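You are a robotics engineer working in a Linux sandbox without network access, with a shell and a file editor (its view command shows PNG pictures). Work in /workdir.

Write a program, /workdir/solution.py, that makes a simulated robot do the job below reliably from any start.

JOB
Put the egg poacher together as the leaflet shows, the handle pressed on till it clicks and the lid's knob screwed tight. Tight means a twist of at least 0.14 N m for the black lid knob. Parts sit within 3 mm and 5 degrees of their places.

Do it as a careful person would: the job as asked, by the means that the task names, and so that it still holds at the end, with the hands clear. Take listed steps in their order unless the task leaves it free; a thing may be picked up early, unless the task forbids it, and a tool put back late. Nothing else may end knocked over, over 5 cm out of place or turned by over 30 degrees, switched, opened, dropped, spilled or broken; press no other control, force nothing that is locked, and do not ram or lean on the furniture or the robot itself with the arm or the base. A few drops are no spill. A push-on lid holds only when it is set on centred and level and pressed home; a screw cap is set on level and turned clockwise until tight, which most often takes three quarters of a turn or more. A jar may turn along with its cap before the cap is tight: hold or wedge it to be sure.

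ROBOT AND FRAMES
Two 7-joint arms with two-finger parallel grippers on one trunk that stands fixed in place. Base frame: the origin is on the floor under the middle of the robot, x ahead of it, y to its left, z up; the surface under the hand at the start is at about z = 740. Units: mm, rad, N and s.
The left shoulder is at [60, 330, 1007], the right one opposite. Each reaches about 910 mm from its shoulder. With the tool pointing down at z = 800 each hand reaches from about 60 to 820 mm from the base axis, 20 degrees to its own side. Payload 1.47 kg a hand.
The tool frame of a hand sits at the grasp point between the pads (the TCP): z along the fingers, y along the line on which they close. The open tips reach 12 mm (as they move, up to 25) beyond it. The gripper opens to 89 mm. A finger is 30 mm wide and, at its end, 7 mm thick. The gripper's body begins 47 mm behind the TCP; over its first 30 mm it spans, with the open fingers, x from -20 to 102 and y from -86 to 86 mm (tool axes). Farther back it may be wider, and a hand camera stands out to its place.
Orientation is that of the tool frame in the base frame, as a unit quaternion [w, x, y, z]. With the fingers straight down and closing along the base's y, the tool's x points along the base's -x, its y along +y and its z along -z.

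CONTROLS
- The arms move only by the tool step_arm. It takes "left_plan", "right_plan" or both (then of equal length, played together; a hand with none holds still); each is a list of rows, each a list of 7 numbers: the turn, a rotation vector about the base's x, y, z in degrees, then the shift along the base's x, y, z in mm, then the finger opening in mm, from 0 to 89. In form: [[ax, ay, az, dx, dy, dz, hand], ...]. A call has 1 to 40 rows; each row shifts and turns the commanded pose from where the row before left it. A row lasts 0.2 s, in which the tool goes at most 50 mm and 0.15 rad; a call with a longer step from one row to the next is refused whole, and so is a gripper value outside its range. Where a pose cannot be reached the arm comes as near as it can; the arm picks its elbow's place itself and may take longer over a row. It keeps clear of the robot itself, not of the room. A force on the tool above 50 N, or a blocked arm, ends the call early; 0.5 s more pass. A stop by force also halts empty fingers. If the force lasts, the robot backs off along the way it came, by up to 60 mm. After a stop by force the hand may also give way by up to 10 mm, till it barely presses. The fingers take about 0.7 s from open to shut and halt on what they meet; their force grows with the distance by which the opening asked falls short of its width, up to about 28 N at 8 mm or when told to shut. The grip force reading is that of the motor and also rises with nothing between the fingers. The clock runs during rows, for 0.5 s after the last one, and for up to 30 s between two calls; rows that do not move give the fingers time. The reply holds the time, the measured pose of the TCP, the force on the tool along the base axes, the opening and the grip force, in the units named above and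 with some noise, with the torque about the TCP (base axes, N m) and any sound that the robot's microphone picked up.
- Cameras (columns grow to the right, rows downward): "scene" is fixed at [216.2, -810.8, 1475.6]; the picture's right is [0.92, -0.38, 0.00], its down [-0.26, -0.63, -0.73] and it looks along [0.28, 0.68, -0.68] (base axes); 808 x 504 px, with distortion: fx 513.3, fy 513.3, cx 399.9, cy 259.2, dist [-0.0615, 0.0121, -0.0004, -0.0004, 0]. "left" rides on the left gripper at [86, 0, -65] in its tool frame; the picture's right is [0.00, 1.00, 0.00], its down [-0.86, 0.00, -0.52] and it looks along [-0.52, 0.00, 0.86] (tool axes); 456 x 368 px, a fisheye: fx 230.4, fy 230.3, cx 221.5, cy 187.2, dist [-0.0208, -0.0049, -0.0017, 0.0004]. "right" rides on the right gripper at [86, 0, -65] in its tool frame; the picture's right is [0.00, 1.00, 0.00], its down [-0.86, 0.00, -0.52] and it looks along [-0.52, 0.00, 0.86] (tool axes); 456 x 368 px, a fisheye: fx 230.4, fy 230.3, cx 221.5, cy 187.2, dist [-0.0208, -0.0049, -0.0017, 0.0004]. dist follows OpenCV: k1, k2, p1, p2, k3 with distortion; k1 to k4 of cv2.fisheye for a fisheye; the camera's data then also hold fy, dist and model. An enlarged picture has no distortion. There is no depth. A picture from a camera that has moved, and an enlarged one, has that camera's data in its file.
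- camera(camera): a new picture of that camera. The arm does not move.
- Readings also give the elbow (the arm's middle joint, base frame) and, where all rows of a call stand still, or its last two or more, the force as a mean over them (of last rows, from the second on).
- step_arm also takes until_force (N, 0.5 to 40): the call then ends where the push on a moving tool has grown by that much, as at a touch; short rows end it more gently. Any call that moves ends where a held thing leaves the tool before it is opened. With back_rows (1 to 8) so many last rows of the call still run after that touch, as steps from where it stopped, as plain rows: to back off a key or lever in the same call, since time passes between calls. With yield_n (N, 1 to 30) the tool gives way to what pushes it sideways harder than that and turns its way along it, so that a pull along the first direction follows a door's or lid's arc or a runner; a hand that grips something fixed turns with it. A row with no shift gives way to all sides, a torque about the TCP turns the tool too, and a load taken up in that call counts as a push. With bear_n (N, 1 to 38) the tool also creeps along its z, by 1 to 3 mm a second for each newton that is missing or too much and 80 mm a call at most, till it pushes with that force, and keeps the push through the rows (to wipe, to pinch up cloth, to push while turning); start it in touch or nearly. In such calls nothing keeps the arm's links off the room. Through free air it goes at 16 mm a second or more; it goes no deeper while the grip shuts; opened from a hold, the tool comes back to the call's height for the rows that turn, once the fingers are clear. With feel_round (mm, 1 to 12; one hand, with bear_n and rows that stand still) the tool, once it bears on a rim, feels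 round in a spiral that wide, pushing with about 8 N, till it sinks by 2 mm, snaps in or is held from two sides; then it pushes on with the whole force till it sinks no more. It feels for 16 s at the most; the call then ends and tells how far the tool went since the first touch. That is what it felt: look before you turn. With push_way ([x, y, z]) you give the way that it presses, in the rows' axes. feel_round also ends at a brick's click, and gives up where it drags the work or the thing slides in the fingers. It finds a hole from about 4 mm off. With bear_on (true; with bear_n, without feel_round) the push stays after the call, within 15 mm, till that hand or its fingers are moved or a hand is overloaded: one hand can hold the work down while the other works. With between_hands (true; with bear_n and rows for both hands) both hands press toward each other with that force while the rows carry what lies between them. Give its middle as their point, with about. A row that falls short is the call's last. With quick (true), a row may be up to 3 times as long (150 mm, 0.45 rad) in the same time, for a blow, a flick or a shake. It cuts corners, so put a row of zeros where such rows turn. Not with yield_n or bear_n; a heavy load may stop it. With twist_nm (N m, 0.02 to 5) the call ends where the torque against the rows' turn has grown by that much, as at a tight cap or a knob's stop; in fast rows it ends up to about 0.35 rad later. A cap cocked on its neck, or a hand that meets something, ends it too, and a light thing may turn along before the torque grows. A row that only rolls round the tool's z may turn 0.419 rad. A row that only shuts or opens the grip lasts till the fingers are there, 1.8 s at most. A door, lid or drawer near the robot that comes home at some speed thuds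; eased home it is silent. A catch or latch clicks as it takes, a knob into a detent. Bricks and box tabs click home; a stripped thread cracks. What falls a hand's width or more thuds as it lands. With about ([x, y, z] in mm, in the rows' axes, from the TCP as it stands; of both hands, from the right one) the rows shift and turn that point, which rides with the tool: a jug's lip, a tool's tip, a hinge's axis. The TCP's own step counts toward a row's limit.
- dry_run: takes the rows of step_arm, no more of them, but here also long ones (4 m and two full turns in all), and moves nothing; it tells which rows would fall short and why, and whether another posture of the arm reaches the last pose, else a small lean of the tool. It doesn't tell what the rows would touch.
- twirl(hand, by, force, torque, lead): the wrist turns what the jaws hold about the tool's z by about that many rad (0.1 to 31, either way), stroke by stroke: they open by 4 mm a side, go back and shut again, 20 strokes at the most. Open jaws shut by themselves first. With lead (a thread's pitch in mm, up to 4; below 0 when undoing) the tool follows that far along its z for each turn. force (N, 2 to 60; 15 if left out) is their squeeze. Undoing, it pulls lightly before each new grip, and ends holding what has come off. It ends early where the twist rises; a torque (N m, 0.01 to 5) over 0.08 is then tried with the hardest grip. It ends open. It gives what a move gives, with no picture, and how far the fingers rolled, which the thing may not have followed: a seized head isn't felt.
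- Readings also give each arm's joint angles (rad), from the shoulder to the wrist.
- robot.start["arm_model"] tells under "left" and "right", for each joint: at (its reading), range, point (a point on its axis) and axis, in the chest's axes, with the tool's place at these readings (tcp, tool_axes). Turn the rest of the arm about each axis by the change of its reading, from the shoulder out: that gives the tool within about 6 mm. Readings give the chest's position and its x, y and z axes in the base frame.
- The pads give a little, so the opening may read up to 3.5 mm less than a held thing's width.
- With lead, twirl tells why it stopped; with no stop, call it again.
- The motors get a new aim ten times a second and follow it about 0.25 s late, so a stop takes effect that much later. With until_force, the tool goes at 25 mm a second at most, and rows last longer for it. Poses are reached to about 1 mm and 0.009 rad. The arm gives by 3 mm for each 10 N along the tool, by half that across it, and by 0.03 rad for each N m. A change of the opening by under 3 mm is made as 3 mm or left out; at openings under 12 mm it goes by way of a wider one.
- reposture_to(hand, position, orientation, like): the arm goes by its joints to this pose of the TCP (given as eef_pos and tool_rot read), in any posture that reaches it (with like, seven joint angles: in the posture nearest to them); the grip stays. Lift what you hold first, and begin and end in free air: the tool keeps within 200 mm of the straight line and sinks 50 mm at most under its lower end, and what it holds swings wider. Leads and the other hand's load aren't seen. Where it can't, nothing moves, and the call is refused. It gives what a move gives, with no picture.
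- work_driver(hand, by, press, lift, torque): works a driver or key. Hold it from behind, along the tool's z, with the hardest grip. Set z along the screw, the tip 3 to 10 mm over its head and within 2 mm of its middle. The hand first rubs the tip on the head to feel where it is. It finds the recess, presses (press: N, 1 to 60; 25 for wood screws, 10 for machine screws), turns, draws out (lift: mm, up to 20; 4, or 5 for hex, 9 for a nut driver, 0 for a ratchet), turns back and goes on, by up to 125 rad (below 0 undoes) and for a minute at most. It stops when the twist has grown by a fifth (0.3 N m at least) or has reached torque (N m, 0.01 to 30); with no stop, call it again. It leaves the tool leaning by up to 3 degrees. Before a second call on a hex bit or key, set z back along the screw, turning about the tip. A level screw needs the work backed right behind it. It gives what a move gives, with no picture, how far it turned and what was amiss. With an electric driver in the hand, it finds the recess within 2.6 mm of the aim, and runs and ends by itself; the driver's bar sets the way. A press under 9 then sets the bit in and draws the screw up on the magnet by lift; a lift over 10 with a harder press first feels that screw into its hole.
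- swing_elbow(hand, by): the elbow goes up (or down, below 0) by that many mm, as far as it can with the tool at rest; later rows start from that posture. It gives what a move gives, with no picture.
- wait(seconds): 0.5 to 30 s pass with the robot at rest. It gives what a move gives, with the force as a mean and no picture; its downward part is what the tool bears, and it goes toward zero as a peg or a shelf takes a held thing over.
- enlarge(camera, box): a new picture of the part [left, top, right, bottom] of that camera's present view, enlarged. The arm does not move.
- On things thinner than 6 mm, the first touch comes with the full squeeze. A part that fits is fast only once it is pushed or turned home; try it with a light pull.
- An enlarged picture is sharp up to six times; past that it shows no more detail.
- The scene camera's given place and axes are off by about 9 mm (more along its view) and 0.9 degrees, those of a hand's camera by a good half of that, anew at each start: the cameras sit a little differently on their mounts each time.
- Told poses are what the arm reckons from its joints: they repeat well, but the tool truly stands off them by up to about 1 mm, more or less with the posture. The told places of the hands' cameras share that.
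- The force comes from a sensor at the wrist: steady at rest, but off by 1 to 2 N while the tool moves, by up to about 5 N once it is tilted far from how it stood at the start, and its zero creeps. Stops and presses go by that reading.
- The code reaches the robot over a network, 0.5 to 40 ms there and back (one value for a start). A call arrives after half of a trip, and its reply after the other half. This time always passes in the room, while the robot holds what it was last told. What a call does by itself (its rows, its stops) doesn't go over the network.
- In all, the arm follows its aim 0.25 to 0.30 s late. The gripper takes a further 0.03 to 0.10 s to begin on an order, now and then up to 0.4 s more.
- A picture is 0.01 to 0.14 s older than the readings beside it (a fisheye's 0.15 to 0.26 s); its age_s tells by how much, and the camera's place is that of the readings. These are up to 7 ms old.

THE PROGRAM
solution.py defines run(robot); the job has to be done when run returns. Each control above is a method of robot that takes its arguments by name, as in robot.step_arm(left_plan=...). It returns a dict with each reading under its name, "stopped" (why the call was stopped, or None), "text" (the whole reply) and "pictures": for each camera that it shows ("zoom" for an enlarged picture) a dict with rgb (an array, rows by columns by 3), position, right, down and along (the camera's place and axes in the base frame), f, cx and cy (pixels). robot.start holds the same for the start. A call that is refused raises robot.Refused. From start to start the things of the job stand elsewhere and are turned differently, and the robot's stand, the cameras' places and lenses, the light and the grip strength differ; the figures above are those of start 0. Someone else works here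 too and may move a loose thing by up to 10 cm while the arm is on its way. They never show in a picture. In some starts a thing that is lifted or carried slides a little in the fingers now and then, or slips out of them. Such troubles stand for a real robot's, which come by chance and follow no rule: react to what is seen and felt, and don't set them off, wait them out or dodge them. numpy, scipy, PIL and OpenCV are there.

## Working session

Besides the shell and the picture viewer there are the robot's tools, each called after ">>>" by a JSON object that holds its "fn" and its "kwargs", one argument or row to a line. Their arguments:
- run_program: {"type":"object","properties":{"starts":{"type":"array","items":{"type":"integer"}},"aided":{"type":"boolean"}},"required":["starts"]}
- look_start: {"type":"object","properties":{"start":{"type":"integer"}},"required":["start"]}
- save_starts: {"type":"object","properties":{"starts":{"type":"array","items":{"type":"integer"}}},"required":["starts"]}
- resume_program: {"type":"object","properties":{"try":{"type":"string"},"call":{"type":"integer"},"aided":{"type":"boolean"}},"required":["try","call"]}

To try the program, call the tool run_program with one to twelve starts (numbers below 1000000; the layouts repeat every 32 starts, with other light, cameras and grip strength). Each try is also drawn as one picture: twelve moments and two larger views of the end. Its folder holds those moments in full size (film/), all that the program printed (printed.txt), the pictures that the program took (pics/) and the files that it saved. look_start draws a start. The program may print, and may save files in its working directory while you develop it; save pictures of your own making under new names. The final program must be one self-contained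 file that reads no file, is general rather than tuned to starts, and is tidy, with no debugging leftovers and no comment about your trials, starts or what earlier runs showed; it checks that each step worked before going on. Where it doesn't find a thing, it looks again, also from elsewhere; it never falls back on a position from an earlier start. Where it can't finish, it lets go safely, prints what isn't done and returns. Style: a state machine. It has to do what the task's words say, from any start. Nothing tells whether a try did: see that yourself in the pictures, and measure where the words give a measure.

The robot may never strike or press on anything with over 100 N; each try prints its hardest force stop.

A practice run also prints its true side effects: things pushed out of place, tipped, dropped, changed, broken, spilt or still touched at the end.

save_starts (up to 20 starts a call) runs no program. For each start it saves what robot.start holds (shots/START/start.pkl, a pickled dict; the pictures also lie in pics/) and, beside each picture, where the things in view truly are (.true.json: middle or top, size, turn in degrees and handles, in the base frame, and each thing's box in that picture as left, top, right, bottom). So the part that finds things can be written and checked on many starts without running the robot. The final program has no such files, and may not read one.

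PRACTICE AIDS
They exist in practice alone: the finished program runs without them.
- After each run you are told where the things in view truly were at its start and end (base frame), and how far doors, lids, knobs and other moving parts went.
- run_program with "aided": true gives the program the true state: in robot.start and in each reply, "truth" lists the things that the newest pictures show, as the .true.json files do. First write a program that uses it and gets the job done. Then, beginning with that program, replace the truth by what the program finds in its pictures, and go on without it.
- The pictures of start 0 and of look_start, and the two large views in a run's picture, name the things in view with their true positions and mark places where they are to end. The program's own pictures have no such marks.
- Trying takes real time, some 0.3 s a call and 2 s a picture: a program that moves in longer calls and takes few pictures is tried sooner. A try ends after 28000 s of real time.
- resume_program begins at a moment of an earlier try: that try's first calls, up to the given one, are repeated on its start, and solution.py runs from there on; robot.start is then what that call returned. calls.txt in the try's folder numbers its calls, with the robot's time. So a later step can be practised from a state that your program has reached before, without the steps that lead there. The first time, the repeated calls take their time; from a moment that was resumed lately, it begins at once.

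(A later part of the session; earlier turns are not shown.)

```bash
cd /workdir; cat src/a_geometry.py; cat src/d_scene.py src/e_motion.py
```

```text
"""Puts the egg poacher together: handle, rack, four cups, lid and knob.

Lengths are in mm, angles in degrees, forces in N. A pose is a 4x4 matrix, in the base frame
unless said otherwise. Parts are found with the hand cameras: first roughly, on a map of the
table, then exactly, by fitting their outlines in close pictures.
"""
from collections import Counter
from contextlib import suppress
from dataclasses import dataclass, replace
from enum import Enum, auto
from functools import lru_cache
from itertools import product

import cv2
import numpy as np
from scipy.ndimage import gaussian_filter1d, map_coordinates, maximum_filter1d
from scipy.spatial.transform import Rotation


class Trouble(Exception):
    """A step did not go as it should."""


# ---------------------------------------------------------------------------------- poses

def pose_of(position=(0, 0, 0), turn=(0, 0, 0)):
    """The pose with this position and rotation vector."""
    pose = np.eye(4)
    pose[:3, :3] = cv2.Rodrigues(np.radians(np.asarray(turn, float)))[0]
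    pose[:3, 3] = position
    return pose


def upright(x=0, y=0, z=0, yaw=0):
    return pose_of((x, y, z), (0, 0, yaw))


def shifted(pose, x=0, y=0, z=0):
    return pose_of((x, y, z)) @ pose


def apply(pose, points):
    return np.asarray(points, float) @ pose[:3, :3].T + pose[:3, 3]


def inverse(pose):
    return np.linalg.inv(pose)


def yaw_of(pose):
    return np.degrees(np.arctan2(pose[1, 0], pose[0, 0]))


def tilt_of(pose):
    return np.degrees(np.arccos(np.clip(abs(pose[2, 2]), 0, 1)))


def turn_between(start, goal):
    return Rotation.from_matrix(goal[:3, :3] @ start[:3, :3].T).as_rotvec(degrees=True)


def apart(a, b):
    """The distance and the angle between two poses."""
    return np.linalg.norm(a[:3, 3] - b[:3, 3]), np.linalg.norm(turn_between(a, b))


def heading(angle):
    return np.array([np.cos(np.radians(angle)), np.sin(np.radians(angle))])


def bearing(vector):
    return np.degrees(np.arctan2(vector[1], vector[0]))


def wrap(angle, period=360):
    return (angle + period / 2) % period - period / 2


# --------------------------------------------------------------------------------- shapes

@dataclass
class Solid:
    """A convex piece of a part, and how its outline shows in a picture."""
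    points: np.ndarray
    edge: str           # a key of EDGE_STRENGTH
    layer: int = 0      # it hides the outlines of its own layer and of lower ones
    opaque: bool = True

    def moved(self, pose, layer):
        return replace(self, points=apply(pose, self.points), layer=layer)


def lathe(*profile, centre=(0, 0), count=72):
    """Points on rings, each given as (radius, height)."""
    x, y = heading(np.arange(count) * 360 / count)
    return np.vstack([np.column_stack([centre[0] + r * x, centre[1] + r * y, np.full(count, z)])
                      for r, z in profile])


def bar(ends, widths, heights, corners=(0, 0)):
    """Points on a bar along x, with a width and a corner radius at each end."""
    points = []
    for x, width, radius, way in zip(ends, widths, corners, (-1, 1)):
        for (c, s), side, z in product(heading(np.linspace(0, 90, 5)).T, (-1, 1), heights):
            points.append((x + way * radius * (c - 1), side * (width / 2 + radius * (s - 1)), z))
    return np.array(points)


@dataclass(eq=False)
class Kind:
    """A kind of part. Its origin lies at its foot; x points along its bracket, tail or tab."""
    name: str
    solids: list
    blocks: list        # the room it takes: (from x, to x, radius, top)
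    symmetry: float     # the turn after which it looks the same; 0 if it is round
    count: int = 1
    width: float = 0    # between the fingers
    grip_z: float = 0   # height at which the fingers hold it
    tip_z: float = 0    # height of the fingertips then
    floor_z: float = 0  # the lowest that a corner of a leaning finger may come
    opening: float = 0  # of the fingers before and after the grip
    pitches: tuple = () # leans of the hand with which it can be seated
    tipping: float = 0  # of a part that has fallen over: the turn about y that helps it up

    @property
    def points(self):
        return np.vstack([solid.points for solid in self.solids])

    def fallen(self, tilt):
        """The same part lying on the table, its x axis raised by tilt; the origin under the grip."""
        turn = pose_of(turn=(0, -tilt, 0)) @ pose_of((0, 0, -self.grip_z))
        points = apply(turn, self.points)
        height, radius = -points[:, 2].min(), np.hypot(*points.T[:2]).max()
        solids = [replace(solid.moved(shifted(turn, z=height), 0), edge="black")
                  for solid in self.solids if solid.opaque]
        return replace(self, solids=solids, blocks=[(0, 0, radius, np.ptp(points[:, 2]))], symmetry=360,
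                       grip_z=height, tip_z=max(2, height - 10), floor_z=1.5, tipping=min(tilt, 85))


TABLE_Z = 740.0
PAN_RADIUS, PAN_RIM, PAN_FLOOR = 101.5, 64, 4.5
LUG_RADIUS, BRACKET_TOP, LUG_TOP = 130, 50, 62.5
HANDLE_TOP, HANDLE_MIDDLE, HOLE_CIRCLE, LID_BOSS, STUD_TOP = 18, 68.7, 54.1, 42, 53.5
RACK_SEAT, CUP_SEAT, LID_SEAT, CUP_FLANGE = 41, 20, 57, 26.5
HOLE_BEARINGS = (45, 135, 225, 315)
PAN_HULL = lathe((PAN_RADIUS, PAN_RIM), (85, 0))

PAN = Kind("pan", [
    Solid(lathe((PAN_RADIUS, PAN_RIM), count=144), "steel", layer=1),
    Solid(bar((100, 148.6), (26, 26), [BRACKET_TOP - 0.3]), "steel"),
], [(0, 0, PAN_RADIUS, PAN_RIM), (100, 136, 14, LUG_TOP)], 360)

HANDLE = Kind("handle", [
    Solid(bar((-17.95, 22.05), (26, 26), (0, HANDLE_TOP), (5, 5)), "black"),
    Solid(bar((20, 110.6), (21, 28), (0, HANDLE_TOP)), "black"),
    Solid(bar((110.6, 155.4), (28, 24.5), (0, HANDLE_TOP), (0, 5)), "black"),
], [(-6, 143, 15, HANDLE_TOP)], 360,
    width=26, grip_z=10, tip_z=3.5, floor_z=2, opening=56, pitches=(0, 8, -8, 16, -16, 24))

RACK = Kind("rack", [
    Solid(lathe((94.6, 2), count=144), "steel", opaque=False),
    *[Solid(lathe((32.3, 2), centre=HOLE_CIRCLE * heading(a)), "hole", opaque=False) for a in HOLE_BEARINGS],
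    Solid(lathe((8, 2), (8, 30), (6, 32), count=36), "dark", layer=1),
], [(0, 0, 94.6, 2), (0, 0, 8, 32)], 90,
    width=16, grip_z=18, tip_z=6, floor_z=4.5, opening=46, pitches=(0, 8, -8, 16))

CUP = Kind("cup", [
    Solid(lathe((36, 25), (36, 27)), "black"),
    Solid(lathe((19, 0.5), (22.8, 3), (26.8, 9), (30.15, 17), (31.5, 25)), "black"),
    Solid(lathe((30, 27)), "dark", layer=1, opaque=False),
    Solid(np.array([(x, side * y, z) for x in (32.5, 35) for side in (-1, 1)
                    for y, z in ((9, 27), (9, 40.3), (8.1, 42.4), (6, 43.3))]), "tab", layer=2),
], [(0, 0, 36, 43.3)], 360, count=4,
    width=72, grip_z=26, tip_z=20, floor_z=9, opening=89, pitches=(0, 8, -8))

LID = Kind("lid", [
    Solid(lathe((102.1, 9.4), count=144), "steel", opaque=False),
    Solid(lathe((12.5, LID_BOSS), count=48), "steel", opaque=False),
], [(0, 0, 102.1, 12), (0, 0, 60, 30), (0, 0, 13, STUD_TOP)], 0,
    width=26, grip_z=37, tip_z=31.5, floor_z=30.5, opening=56, pitches=(0, 8, -8, 14))

KNOB = Kind("knob", [
    Solid(lathe((12.5, 0), (12.5, 12), count=48), "black"),
    Solid(lathe((12.5, 12), (19, 18), (19, 25.6), (18.1, 27.1), (16, 28), count=48), "black"),
], [(0, 0, 19, 28)], 0,
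    width=38, grip_z=22, tip_z=12, floor_z=4, opening=66, pitches=(0,))

PARTS = (LID, RACK, HANDLE, CUP, KNOB)
FALLEN = {CUP: [CUP.fallen(166)], KNOB: [KNOB.fallen(70), KNOB.fallen(180)]}

LEAFLET_HALF, LEAFLET_LEAN, LEAFLET_TOP, LEAFLET_DEPTH = 210, 32, 270, 190


def fingertip(opening):
    """How far the fingertips reach beyond the TCP; they swing on 55 mm links."""
    return np.sqrt(55 ** 2 - (opening / 2 - 9.035) ** 2) - 29.74


def gripper_boxes(opening):
    """The gripper as boxes in the tool frame: ((x, x), (y, y), (z, z))."""
    tip, inner = fingertip(opening), opening / 2
    boxes = [((-20, 20), (-55, 55), (-77, -47))]
    for side in (-1, 1):
        boxes += [((-15, 15), (side * inner, side * (inner + 7)), (tip - 15, tip)),
                  ((-16, 16), (side * inner, side * (inner + 14)), (tip - 55, tip - 15)),
                  ((-19, 19), (side * inner, side * (inner + 26)), (-50, tip - 36)),
                  ((-19, 19), (side * inner / 2, side * min(inner + 48, 86)), (-70, tip - 53))]
    return boxes


@lru_cache
def gripper_points(opening):
    """Points all over the gripper, its camera and the wrist, in the tool frame."""
    boxes = gripper_boxes(opening) + [((66, 104), (-22, 22), (-90, -46)),
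                                      ((-40, 60), (-60, 60), (-150, -85)),
                                      ((-80, 50), (-50, 50), (-250, -150))]
    return np.array([point for box in boxes for point in product(
        *[np.linspace(a, b, 2 + int(abs(b - a) // 25)) for a, b in box])])


# ---------------------------------------------------------------------------------- scene

@dataclass(eq=False)
class Part:
    kind: Kind
    pose: np.ndarray
    doubtful: bool = False      # it may have fallen over, or lean on something

    @property
    def points(self):
        return apply(self.pose, self.kind.points)

    @property
    def middle(self):
        return self.points.min(0) / 2 + self.points.max(0) / 2

    @property
    def top(self):
        return max(start[2] for start, _, _ in self.blocks())

    @property
    def on_table(self):
        return self.pose[2, 3] < TABLE_Z + 10

    def blocks(self):
        slope = np.hypot(*self.pose[:2, 2])
        return [(*apply(self.pose, [(start, 0, top), (end, 0, top)]) + (0, 0, radius * slope), radius)
                for start, end, radius, top in self.kind.blocks]

    def gap(self, others):
        """The level distance to the nearest of other parts; below zero if one overhangs it."""
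        return min([beside(np.linspace(start, end, 12), block).min() - radius
                    for start, end, radius in self.blocks()
                    for other in others for block in other.blocks()], default=np.inf)


def beside(points, block):
    """The level distance from each point to a block's side."""
    start, end, radius = block
    way, offsets = (end - start)[:2], points[:, :2] - start[:2]
    share = np.clip(offsets @ way / max(way @ way, 1e-9), 0, 1)
    return np.linalg.norm(offsets - share[:, None] * way, axis=1) - radius


SEATS = {       # where the parts belong, in the pan's frame
    HANDLE: [upright(LUG_RADIUS, 0, BRACKET_TOP)],
    RACK: [upright(z=RACK_SEAT, yaw=yaw) for yaw in range(0, 360, 90)],
    CUP: [upright(*HOLE_CIRCLE * heading(yaw), CUP_SEAT, yaw) for yaw in HOLE_BEARINGS],
    LID: [upright(z=LID_SEAT, yaw=yaw) for yaw in range(0, 360, 30)],
    KNOB: [upright(z=LID_SEAT + LID_BOSS, yaw=yaw) for yaw in range(0, 360, 30)],
}


class Scene:
    """Where things are believed to be."""

    def __init__(self):
        self.corners = None     # of the table
        self.leaflet = None
        self.pan = None
        self.loose = []
        self.seated = []        # parts on the pan, posed in the pan's frame

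    def assembly(self):
        if self.pan is None:
            return []
        return [self.pan] + [Part(part.kind, self.pan.pose @ part.pose) for part in self.seated]

    def others(self, part):
        return [other for other in self.loose if other is not part]

    def obstacles(self, part):
        """What the fingers must keep off when they take the part."""
        return self.others(part) + (self.assembly() if part.on_table else [])

    def of(self, kind):
        return [part for part in self.loose if part.kind is kind]

    def unchecked(self):
        """The parts that lie on the pan but are not known to sit right."""
        return [part for part in self.loose if not part.on_table]

    def doubtful(self):
        return [part for part in self.loose if part.doubtful and part.kind is not HANDLE]

    def mounted(self, kind):
        return next(part for part in self.assembly() if part.kind is kind)

    def missing(self, kind):
        """How many parts of the kind are not on the pan yet."""
        return kind.count - sum(part.kind is kind for part in self.seated)

    def seats(self, kind):
        """The free places for a part of the kind."""
        return [self.pan.pose @ seat for seat in SEATS[kind] if not any(
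            part.kind is kind and apart(part.pose, seat)[0] < 20 for part in self.seated)]

    def nearest_seat(self, part):
        return min(self.seats(part.kind), key=lambda seat: sum(apart(seat, part.pose) * np.array([10, 1])))

    def seat(self, part):
        self.loose.remove(part)
        self.seated.append(Part(part.kind, inverse(self.pan.pose) @ part.pose))

    def handle_room(self):
        """The handle as it will stick out from the pan."""
        return Part(HANDLE, self.pan.pose @ SEATS[HANDLE][0])

    def inside_table(self, points):
        middle = self.corners.mean(0)
        sides = self.corners[1:3] - self.corners[0:2]
        lengths = np.linalg.norm(sides, axis=1)
        return (lengths / 2 - abs((points[:, :2] - middle) @ sides.T / lengths)).min(1)

    def from_walls(self, points):
        """Walls may stand at the table's far edge and at its sides."""
        if self.corners is None:
            return np.full(len(points), np.inf)
        ahead = np.maximum(points, [self.corners[:, 0].min() + 300, -np.inf, -np.inf])
        return self.inside_table(ahead) + 20

    def from_leaflet(self, points):
        if self.leaflet is None:
            return np.full(len(points), np.inf)
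        x, y, z = apply(inverse(self.leaflet), points).T
        c, s = heading(LEAFLET_LEAN)
        return np.max([abs(y) - LEAFLET_HALF, z * s - x * c, -x, z - LEAFLET_TOP], axis=0) - 6

    def clearance(self, points, parts=()):
        """How far the points stay from the parts, the leaflet and the walls."""
        gaps = [self.from_walls(points), self.from_leaflet(points)]
        gaps += [np.maximum(beside(points, block), points[:, 2] - block[0][2])
                 for part in parts for block in part.blocks()]
        return np.min(gaps)


# --------------------------------------------------------------------------------- travel

LOWEST_TRAVEL = TABLE_Z + 62


class Motion:
    """Takes one hand at a time over the table, clear of what stands on it."""

    def __init__(self, scene, hands):
        self.scene, self.hands = scene, hands

    def body(self, hand, tool):
        """Points on the hand and its load, with the tool at this pose."""
        points = gripper_points(round(hand.opening))
        if hand.load:
            points = np.vstack([points, Part(hand.load.kind, hand.held).points[::3]])
        return apply(tool, points)

    def room(self, hand, tool):
        points = self.body(hand, tool)
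        parts = self.scene.assembly() + self.scene.others(hand.load)
        return min(self.scene.clearance(points, parts), points[:, 2].min() - LOWEST_TRAVEL + 25)

    def lifted(self, hand, tool, height):
        return hand.within_reach(shifted(tool, z=max(0, height - self.body(hand, tool)[:, 2].min())))

    def cross(self, hand, goal):
        """Goes up, across and down, as low as is safe; by way of a nearer point if need be."""
        best = -np.inf, None
        for drawn_in, rise in product((0, 90, 180), (0, 25, 70, 100)):
            route = [self.lifted(hand, end, LOWEST_TRAVEL + rise) for end in (hand.pose, goal)]
            if drawn_in:
                route[1:1] = [shifted(end, x=-min(drawn_in, max(0, end[0, 3] - 480))) for end in route]
            across = hand.path(route, 30)[len(hand.path(route[:1], 30)):]
            room = min(self.room(hand, tool) for tool in across)
            if room > best[0] + 2:
                best = room, route
            if room > 18:
                break
        if best[0] < min(0, self.room(hand, best[1][0]) - 2):
            raise Trouble(f"no free way for the {hand.name} hand")
        hand.move(*best[1], goal)

    def park(self, hand):
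        if apart(hand.pose, hand.home)[0] > 5:
            self.cross(hand, hand.home)

    def travel(self, hand, goal):
        for other in self.hands:
            if other is not hand:
                self.park(other)
        self.cross(hand, goal)
```

```bash
cd /workdir; cat src/f_eyes.py src/g_plan.py
```

```text
# --------------------------------------------------------------------------------- seeing

FAIR_FIT, CLEAR_FIT = 0.45, 0.68      # shares of an outline that must be matched
SLIDES = (      # ranges in the tool frame: a part sinks, swings about the pads or spins between them
    (1, 0, 11, 0, 0, 0), (1.5, 0, 1, 0, 14, 0), (1.5, 0, 1, 0, 0, 14))


def over_pan(kind):
    """A part's solids as they show over the pan, where only the lid's rim has green behind it."""
    return LID.solids[:1] if kind is LID else on_any_ground(kind.solids)


def accept(part, fit, least=FAIR_FIT):
    part.doubtful = fit.quality < least
    if part.doubtful:
        raise Trouble(f"the {part.kind.name} is not where it was expected")
    part.pose = fit.pose


def fit_cup(view, pose, reach):
    pose = fit_standing([view], CUP.solids[:-1], pose, reach).pose
    return fit_standing([view], CUP.solids, find_tab(view, pose), 0, 3)


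class Eyes:
    """Finds and measures things with the hands' cameras.

    Each arm has small errors of its own, so the hand that will act is the one that measures.
    """

    def __init__(self, scene, hands, motion):
        self.scene, self.hands, self.motion = scene, hands, motion
        self.wide_views = []
        self.surveys = 0

    # The whole table.

    def survey(self):
        """Looks over the table with both hands, from other places each time."""
        dx, dy, dz = ((0, 0, 0), (-50, 30, -40), (20, -40, -30))[self.surveys % 3]
        self.surveys += 1
        self.wide_views = []
        for hand in self.hands:
            for x, y, z, twist in ((540, 330, 1080, -90), (620, 380, 1040, 0),
                                   (620, 100, 1040, 0), (510, 210, 1080, 75)):
                self.motion.travel(hand, hand.within_reach(hand.join(
                    [x + dx, (y + dy) * hand.side, z + dz, 0, 0, 0, twist * hand.side])))
                self.wide_views.append(hand.look())
        return self.map_table()

    def map_table(self):
        scene, table = self.scene, TableMap(self.wide_views)
        scene.corners = table.corners
        leaflet = table.find_leaflet()
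        if leaflet is not None:
            scene.leaflet = leaflet
        pose = table.find(PAN)
        if pose is None:
            raise Trouble("the pan is not found")
        scene.pan = Part(PAN, pose)
        for part in scene.assembly()[1:]:
            table.erase(part.points, 10)
        poses = [(kind, table.find(kind)) for kind in PARTS for _ in range(scene.missing(kind))]
        scene.loose = [Part(kind, pose) for kind, pose in poses if pose is not None]
        return table

    def search_pan(self, kind):
        """Looks in the pan for parts of a kind that are neither on the table nor known to be seated."""
        scene, hand = self.scene, self.nearest_hand(self.scene.pan)
        self.measure_pan(hand)
        for seat in scene.seats(kind)[:kind.count]:
            if len(scene.of(kind)) < scene.missing(kind):
                part = Part(kind, seat)
                with suppress(Trouble):
                    self.measure_seated(hand, part)
                    scene.loose.append(part)

    def calibrate(self, hand):
        """Learns how the camera sits, by looking at one large part from all round."""
        def poses(part):
            for twist, spot in ((135, (10, -25, 170)), (45, (40, 40, 180)), (0, (100, 0, 250)),
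                                (-45, (30, -40, 170)), (-135, (10, 25, 170))):
                facing = bearing(part.middle - hand.shoulder) + twist * hand.side
                above = (*part.pose[:2, 3], TABLE_Z + (50 if part.kind is PAN else 0))
                yield hand.within_reach(tool_pose(above, facing) @ pose_of(-np.array(spot)))

        def effort(part):
            distance = np.linalg.norm((part.middle - hand.shoulder)[:2])
            return abs(distance - 480) + (150 if part.kind is PAN else 0)

        part = min(self.scene.of(LID) + self.scene.of(RACK) + [self.scene.pan], key=effort)
        views = []
        for pose in poses(part):
            self.motion.travel(hand, pose)
            views.append(hand.look(part.points, 18))
        if calibrate(views, part.kind, part.pose) < 0.25:
            hand.camera.mount = np.eye(4)
            raise Trouble(f"the {part.kind.name} is not where it was expected")
        hand.camera.calibrated = True

    # Single parts.

    def nearest_hand(self, part):
        return min(self.hands, key=lambda hand: np.linalg.norm(part.middle - hand.shoulder))

    def look_down_on(self, hand, part, margin, aslant=0):
        """A picture of the part from above, or aslant by an angle, as nearly as the hand can manage."""
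        middle, size = part.middle, np.ptp(part.points, axis=0).max() / 2 + margin
        options = []
        for facing, pitch, extra in product(range(0, 360, 30), (0, 15, 30), (0, 30, 70)):
            distance = min(60 + 1.5 * size, 260) + extra + aslant
            slant = max(pitch + aslant, np.degrees(np.arctan(size / distance)) - 12)
            ray = pose_of(turn=(0, -slant, 0))[:3, 2]
            tool = tool_pose(middle, facing, pitch) @ pose_of(-EYE_IN_TOOL - distance * ray)
            turn = abs(hand.twist(tool) - hand.twist(hand.pose))
            askew = (slant - pitch) * (part.kind is CUP)
            options.append((hand.strain(tool) + turn / 150 + pitch / 30 + extra / 30 + askew, tool))
        tool = cheapest(options, lambda tool: 0 if self.motion.room(hand, tool) > 20 else np.inf)[1]
        if tool is None:
            raise Trouble(f"the {hand.name} hand can't get over the {part.kind.name}")
        self.motion.travel(hand, tool)
        return self.past_pan(hand.look(part.points, margin), part)

    def past_pan(self, view, part):
        """The view without the pan, if that may hide some of a loose part on the table."""
        pan = self.scene.pan
        way = heading(bearing(part.middle - pan.pose[:3, 3]))
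        if part in self.scene.loose and part.on_table and (view.eye - pan.pose[:3, 3])[:2] @ way < PAN_RADIUS:
            view.hide(apply(pan.pose, PAN_HULL), 4)
        return view

    def inspect(self, hand, part):
        """Measures a part that is known only roughly."""
        view = self.look_down_on(hand, part, 15)
        if part.kind is CUP:
            fit = fit_cup(view, part.pose, 15)
        else:
            poses = [part.pose]
            if part.kind is HANDLE:
                poses.append(part.pose @ upright(2 * HANDLE_MIDDLE, yaw=180))
            fit = best_fit(fit_standing([view], part.kind.solids, pose, 14, 6) for pose in poses)
        accept(part, fit, FAIR_FIT if part.kind in (RACK, HANDLE) else CLEAR_FIT)

    def inspect_doubtful(self, hand, part):
        """Finds out from two pictures whether a part stands, leans or has fallen over."""
        views = [self.look_down_on(hand, part, 30, aslant) for aslant in (0, 40)]
        if part.kind in FALLEN:
            fits = {kind: best_fit(fit_standing(views, kind.solids, upright(*part.pose[:3, 3], yaw), 20, 15)
                                   for yaw in range(0, 360, 30)) for kind in (part.kind, *FALLEN[part.kind])}
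            part.kind = max(fits, key=lambda kind: fits[kind].quality)
            fit = fits[part.kind]
        else:
            guesses = [part.pose] + [part.pose @ leaning(part.kind, 10, way) for way in range(0, 360, 60)]
            fit = best_fit(fit_leaning(views, part.kind, pose) for pose in guesses)
        accept(part, fit, CLEAR_FIT)

    def look_past_load(self, hand, points=None, margin=0):
        view = hand.look(points, margin)
        if hand.load:
            view.hide(Part(hand.load.kind, hand.pose @ hand.held).points, 1.5)
        return view

    def confirm(self, hand, part):
        """Measures the part again from just above it."""
        solids = part.kind.solids if part.on_table else over_pan(part.kind)
        turn = {CUP: 1, HANDLE: 3, RACK: 3}.get(part.kind, 0)
        view = self.past_pan(self.look_past_load(hand, part.points, 8), part)
        accept(part, fit_standing([view], solids, part.pose, 6, turn))

    def pan_solids(self):
        """What shows of the pan: its rim or the lid's, and its bracket or the handle on that."""
        rim, *handle = PAN.solids
        for part in self.scene.seated:
            if part.kind is HANDLE:
                handle = [solid.moved(part.pose, 0) for solid in HANDLE.solids]
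            if part.kind is LID:
                rim = replace(LID.solids[0].moved(part.pose, 1), opaque=True)
        return [rim, *handle]

    def measure_pan(self, hand):
        pan, solids = self.scene.pan, self.pan_solids()
        view = self.look_down_on(hand, Part(replace(PAN, solids=solids), pan.pose), 15)
        accept(pan, fit_standing([view], solids, pan.pose, 12, 4))

    def confirm_pan(self, hand):
        """Measures the pan again from just above it, if enough of it shows past the load."""
        pan, view = self.scene.pan, self.look_past_load(hand)
        fit = likeliest(*(fit_standing([view], self.pan_solids(), pan.pose, reach, 0.3) for reach in (0, 5)))
        if fit.visible > 60:
            accept(pan, fit)

    def measure_lug(self, views):
        pan = self.scene.pan
        accept(pan, fit_standing(views, PAN.solids, pan.pose, 3, 0.5, upright(LUG_RADIUS, 0, LUG_TOP)))

    def measure_load(self, hand):
        """Finds how the part lies in the fingers. It has slid if that fits the picture clearly better."""
        part = hand.load
        part.pose = hand.pose @ hand.held
        view = hand.look(part.points, 12)
        solids = part.kind.solids if part.gap([self.scene.pan]) > -20 else over_pan(part.kind)
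        pads = inverse(hand.held) @ pose_of((0, 0, 15))
        spin = {CUP: 1, RACK: 1, HANDLE: 0.2}.get(part.kind, 0)
        kept = fit_outline([view], solids, part.pose, (3, 0, 0, 0, 0, 0), (3, 1.5, 1, 0.5, 2, 1.5 * spin), pads)
        slid = [fit_outline([view], solids, part.pose, ranges, (1, 1.5, 0.7 * ranges[2], 3, 8, 8 * spin), pads)
                for ranges in SLIDES if spin == 1 or not ranges[5]]
        accept(part, likeliest(kept, *slid), 0.35)
        hand.held = inverse(hand.pose) @ part.pose

    def measure_seated(self, hand, part):
        """Measures a part that lies in or on the pan."""
        view = self.look_down_on(hand, part, 15)
        if part.kind is CUP:
            accept(part, fit_cup(view, part.pose, 5))
        elif part.kind is RACK:
            accept(self.scene.pan, fit_standing([view], self.pan_solids(), self.scene.pan.pose, 5, 1))
            accept(part, fit_standing([view], over_pan(RACK)[1:], part.pose, 5, 45))
        else:
            accept(part, fit_standing([view], over_pan(LID), part.pose, 12), CLEAR_FIT)


# ------------------------------------------------------------------------------- planning

def cheapest(options, extra):
    """The best of (cost, option) pairs, where extra(option) adds a cost that is slow to find."""
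    best = np.inf, None
    for cost, option in sorted(options, key=lambda pair: pair[0]):
        if cost >= best[0]:
            break
        best = min(best, (cost + extra(option), option), key=lambda pair: pair[0])
    return best


def gap_between(points, others):
    return np.linalg.norm(points[:, None] - others, axis=2).min()


@dataclass(eq=False)
class Grip:
    """A way to hold a part."""
    hand: Hand
    kind: Kind
    facing: float
    pitch: float
    along: float = 0    # from the part's origin, the way it faces
    skew: float = 0     # by which the closing fingers turn the part

    def __post_init__(self):
        kind, (c, s) = self.kind, heading(self.pitch)
        past = kind.grip_z - kind.tip_z
        height = max(kind.grip_z, kind.floor_z + past * c + 15 * abs(s))
        spot = self.along * heading(self.facing)
        self.tool = (tool_pose((*spot, height), self.facing, self.pitch)
                     @ pose_of((0, 0, past - fingertip(kind.width))))
        self.turn = upright(*spot, yaw=self.skew) @ upright(*-spot)
        self.opening = min(89, round(kind.opening + 0.9 * abs(self.skew)))

    def taking(self, pose):
        """The tool's pose for taking a part at this pose."""
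        return pose @ self.turn @ self.tool


class Planner:
    """Chooses hands, grips and places that the arms reach with ease and that leave room."""

    def __init__(self, scene, hands):
        self.scene, self.hands = scene, hands

    def strain(self, hand, tool):
        return (hand.strain(tool) + hand.strain(shifted(tool, z=45))) / 2

    def crowding(self, tool, opening, obstacles):
        points = gripper_points(opening)
        placed = apply(tool, points)
        room = min(self.scene.clearance(placed, obstacles), placed[points[:, 2] < -30, 2].min() - TABLE_Z - 10)
        return max(0, 14 - room) / 2 if room > 2 else np.inf

    def taking_costs(self, part, grips):
        options = []
        for grip in grips:
            tool = grip.taking(part.pose)
            cost = self.strain(grip.hand, tool)
            if cost < np.inf:
                cost += self.crowding(tool, grip.opening, self.scene.obstacles(part))
                turn = abs(grip.hand.twist(tool) - grip.hand.twist(grip.hand.pose))
                cost += abs(grip.pitch) / 10 + abs(grip.skew) / 4 + 10 * abs(tool[2, 1]) + turn / 400
                options.append((cost, grip))
        return [(cost, grip) for cost, grip in options if cost < np.inf]

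    def direct(self, part):
        """The cost, and the grip and seat, for taking a part to the pan in one go."""
        kind = part.kind
        facings = (0, 180) if kind in (CUP, HANDLE) else range(0, 360, 20)
        grips = [Grip(hand, kind, facing, pitch)
                 for hand, facing, pitch in product(self.hands, facings, kind.pitches)]
        options = []
        for (cost, grip), seat in product(self.taking_costs(part, grips), self.scene.seats(kind)):
            hand, tool = grip.hand, seat @ grip.tool
            turn = abs(hand.twist(tool) - hand.twist(grip.taking(part.pose)))
            tab_hard_to_see = kind is CUP and grip.facing == 0
            cost += self.strain(hand, tool) + abs(grip.pitch) / 8 + turn / 400 + tab_hard_to_see
            options.append((cost, (grip, seat)))
        return cheapest(options, lambda way: self.crowding(
            way[1] @ way[0].tool, way[0].opening, self.scene.others(part)))

    def free_places(self, part):
        """Poses on the bare table for the part, those that suit both arms first."""
        scene = self.scene
        others = scene.others(part) + scene.assembly() + [scene.handle_room()]
        spots = sorted(product(range(310, 700, 30), range(-480, 481, 30)),
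                       key=lambda spot: np.hypot(spot[0] - 440, 0.6 * spot[1]))
        centre = upright(-HANDLE_MIDDLE if part.kind is HANDLE else 0)
        for spot in spots:
            trials = [Part(part.kind, upright(*spot, TABLE_Z, yaw) @ centre) for yaw in range(0, 360, 30)]
            poses = [trial.pose for trial in trials if trial.gap(others) > 30
                     and scene.inside_table(trial.points).min() > 25 and scene.clearance(trial.points) > 25]
            if poses:
                yield poses

    def easiest_grips(self, part, holds):
        grips = [Grip(hand, part.kind, *hold) for hold in holds for hand in self.hands]
        return sorted(self.taking_costs(part, grips), key=lambda pair: pair[0])[:8]

    def relay(self, part):
        """The cost, and the grip and place, for moving a part to where it is easy to take."""
        kind = part.kind
        pitches = [pitch for pitch in (0, 10, -10, 20, -20, 30, 40, 50) if kind is not LID or pitch <= 20]
        if kind is HANDLE:
            holds = [(facing, pitch, along * heading(facing)[0], skew) for facing, pitch, along, skew
                     in product((0, 180), pitches, (0, 45, 90, 135), (0, 15, -15, 30, -30))]
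        elif kind.tipping:
            holds = [(facing, pitch, 7 * np.sign(pitch), skew) for facing, pitch, skew
                     in product((0, 180), pitches, range(-45, 46, 15))]
        else:
            holds = product(range(0, 360, 15), pitches)
        return self.best_place(part, self.easiest_grips(part, holds))

    def righting(self, part):
        """The grip and place for tipping up a part that has fallen over, or None."""
        holds = [(180, pitch, 7 * np.sign(pitch), skew) for pitch, skew in product((-10, -20), (0, 15, -15))]
        return self.best_place(part, self.easiest_grips(part, holds), leaning(part.kind, part.kind.tipping, 0))[1]

    def best_place(self, part, takes, tipped=np.eye(4)):
        """The cost, and the grip and place, for setting a part down with one of these grips."""
        obstacles = self.scene.others(part) + self.scene.assembly()

        def afterwards(way):
            grip, pose = way
            cost = self.crowding(pose @ grip.tool, grip.opening, obstacles)
            if cost < np.inf and not part.kind.tipping:
                was, part.pose = part.pose, pose
                cost += np.clip(self.direct(part)[0] - 3, 0, 50)
                part.pose = was
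            return cost

        best = np.inf, None
        for rank, poses in zip(range(40), self.free_places(part)):
            if not takes or best[0] < takes[0][0] + 0.5 + rank / 10:
                break
            poses = [pose @ tipped for pose in poses]
            options = [(cost + self.strain(grip.hand, pose @ grip.tool)
                        + abs(grip.hand.twist(pose @ grip.tool)) / 400, (grip, pose))
                       for cost, grip in takes for pose in poses]
            options = sorted([option for option in options if option[0] < best[0]], key=lambda pair: pair[0])
            best = min(best, cheapest(options[:4], afterwards), key=lambda pair: pair[0])
        return best

    def escape(self, part):
        """The shortest level shift that takes the part from under what overhangs it."""
        scene = self.scene
        if part.on_table:
            for distance in range(0, 130, 5):
                trials = [Part(part.kind, shifted(part.pose, *distance * heading(way)))
                          for way in range(0, 360, 20)]
                best = max(trials, key=lambda trial: min(trial.gap(scene.assembly()),
                                                         trial.gap(scene.others(part)) + 6))
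                if best.gap(scene.assembly()) > 4:
                    return best.pose[:3, 3] - part.pose[:3, 3]
        return np.zeros(3)

    def press_poses(self):
        """Two hands with their poses: one holds the pan down, one presses on the handle's head."""
        pan = self.scene.pan.pose

        def options(hand, spots):
            for (rank, spot), facing, pitch in product(enumerate(spots), range(0, 360, 30), (0, 12, -12)):
                tool = (tool_pose(apply(pan, spot), yaw_of(pan) + facing, pitch)
                        @ pose_of((15 * np.sign(pitch), 0, -fingertip(0))))
                cost = self.strain(hand, tool) + abs(pitch) / 5 + abs(hand.twist(tool)) / 300 + 0.7 * bool(rank)
                if cost < np.inf:
                    yield cost + self.crowding(tool, 0, self.scene.loose), hand, tool

        def nearness(pair):
            grippers = gap_between(*(apply(tool, gripper_points(0)[::2]) for _, tool in pair))
            arms = gap_between(*(np.linspace(hand.shoulder, hand.shoulder + hand.to_wrist(tool), 30)[:, :2]
                                 for hand, tool in pair))
            if grippers < 40 or arms < 90:
                return np.inf
            return max(0, 110 - grippers) / 10 + max(0, 160 - arms) / 10

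        floor = [(-55, 0, PAN_FLOOR), (-35, 40, PAN_FLOOR), (-35, -40, PAN_FLOOR)]
        head = [(LUG_RADIUS, 0, BRACKET_TOP + HANDLE_TOP)]
        pairs = [(hold[0] + press[0], (hold[1:], press[1:]))
                 for holder, presser in (self.hands, self.hands[::-1])
                 for hold, press in product(options(holder, floor), options(presser, head))]
        pair = cheapest(pairs, nearness)[1]
        if pair is None:
            raise Trouble("the hands can't both reach the pan")
        return pair
```

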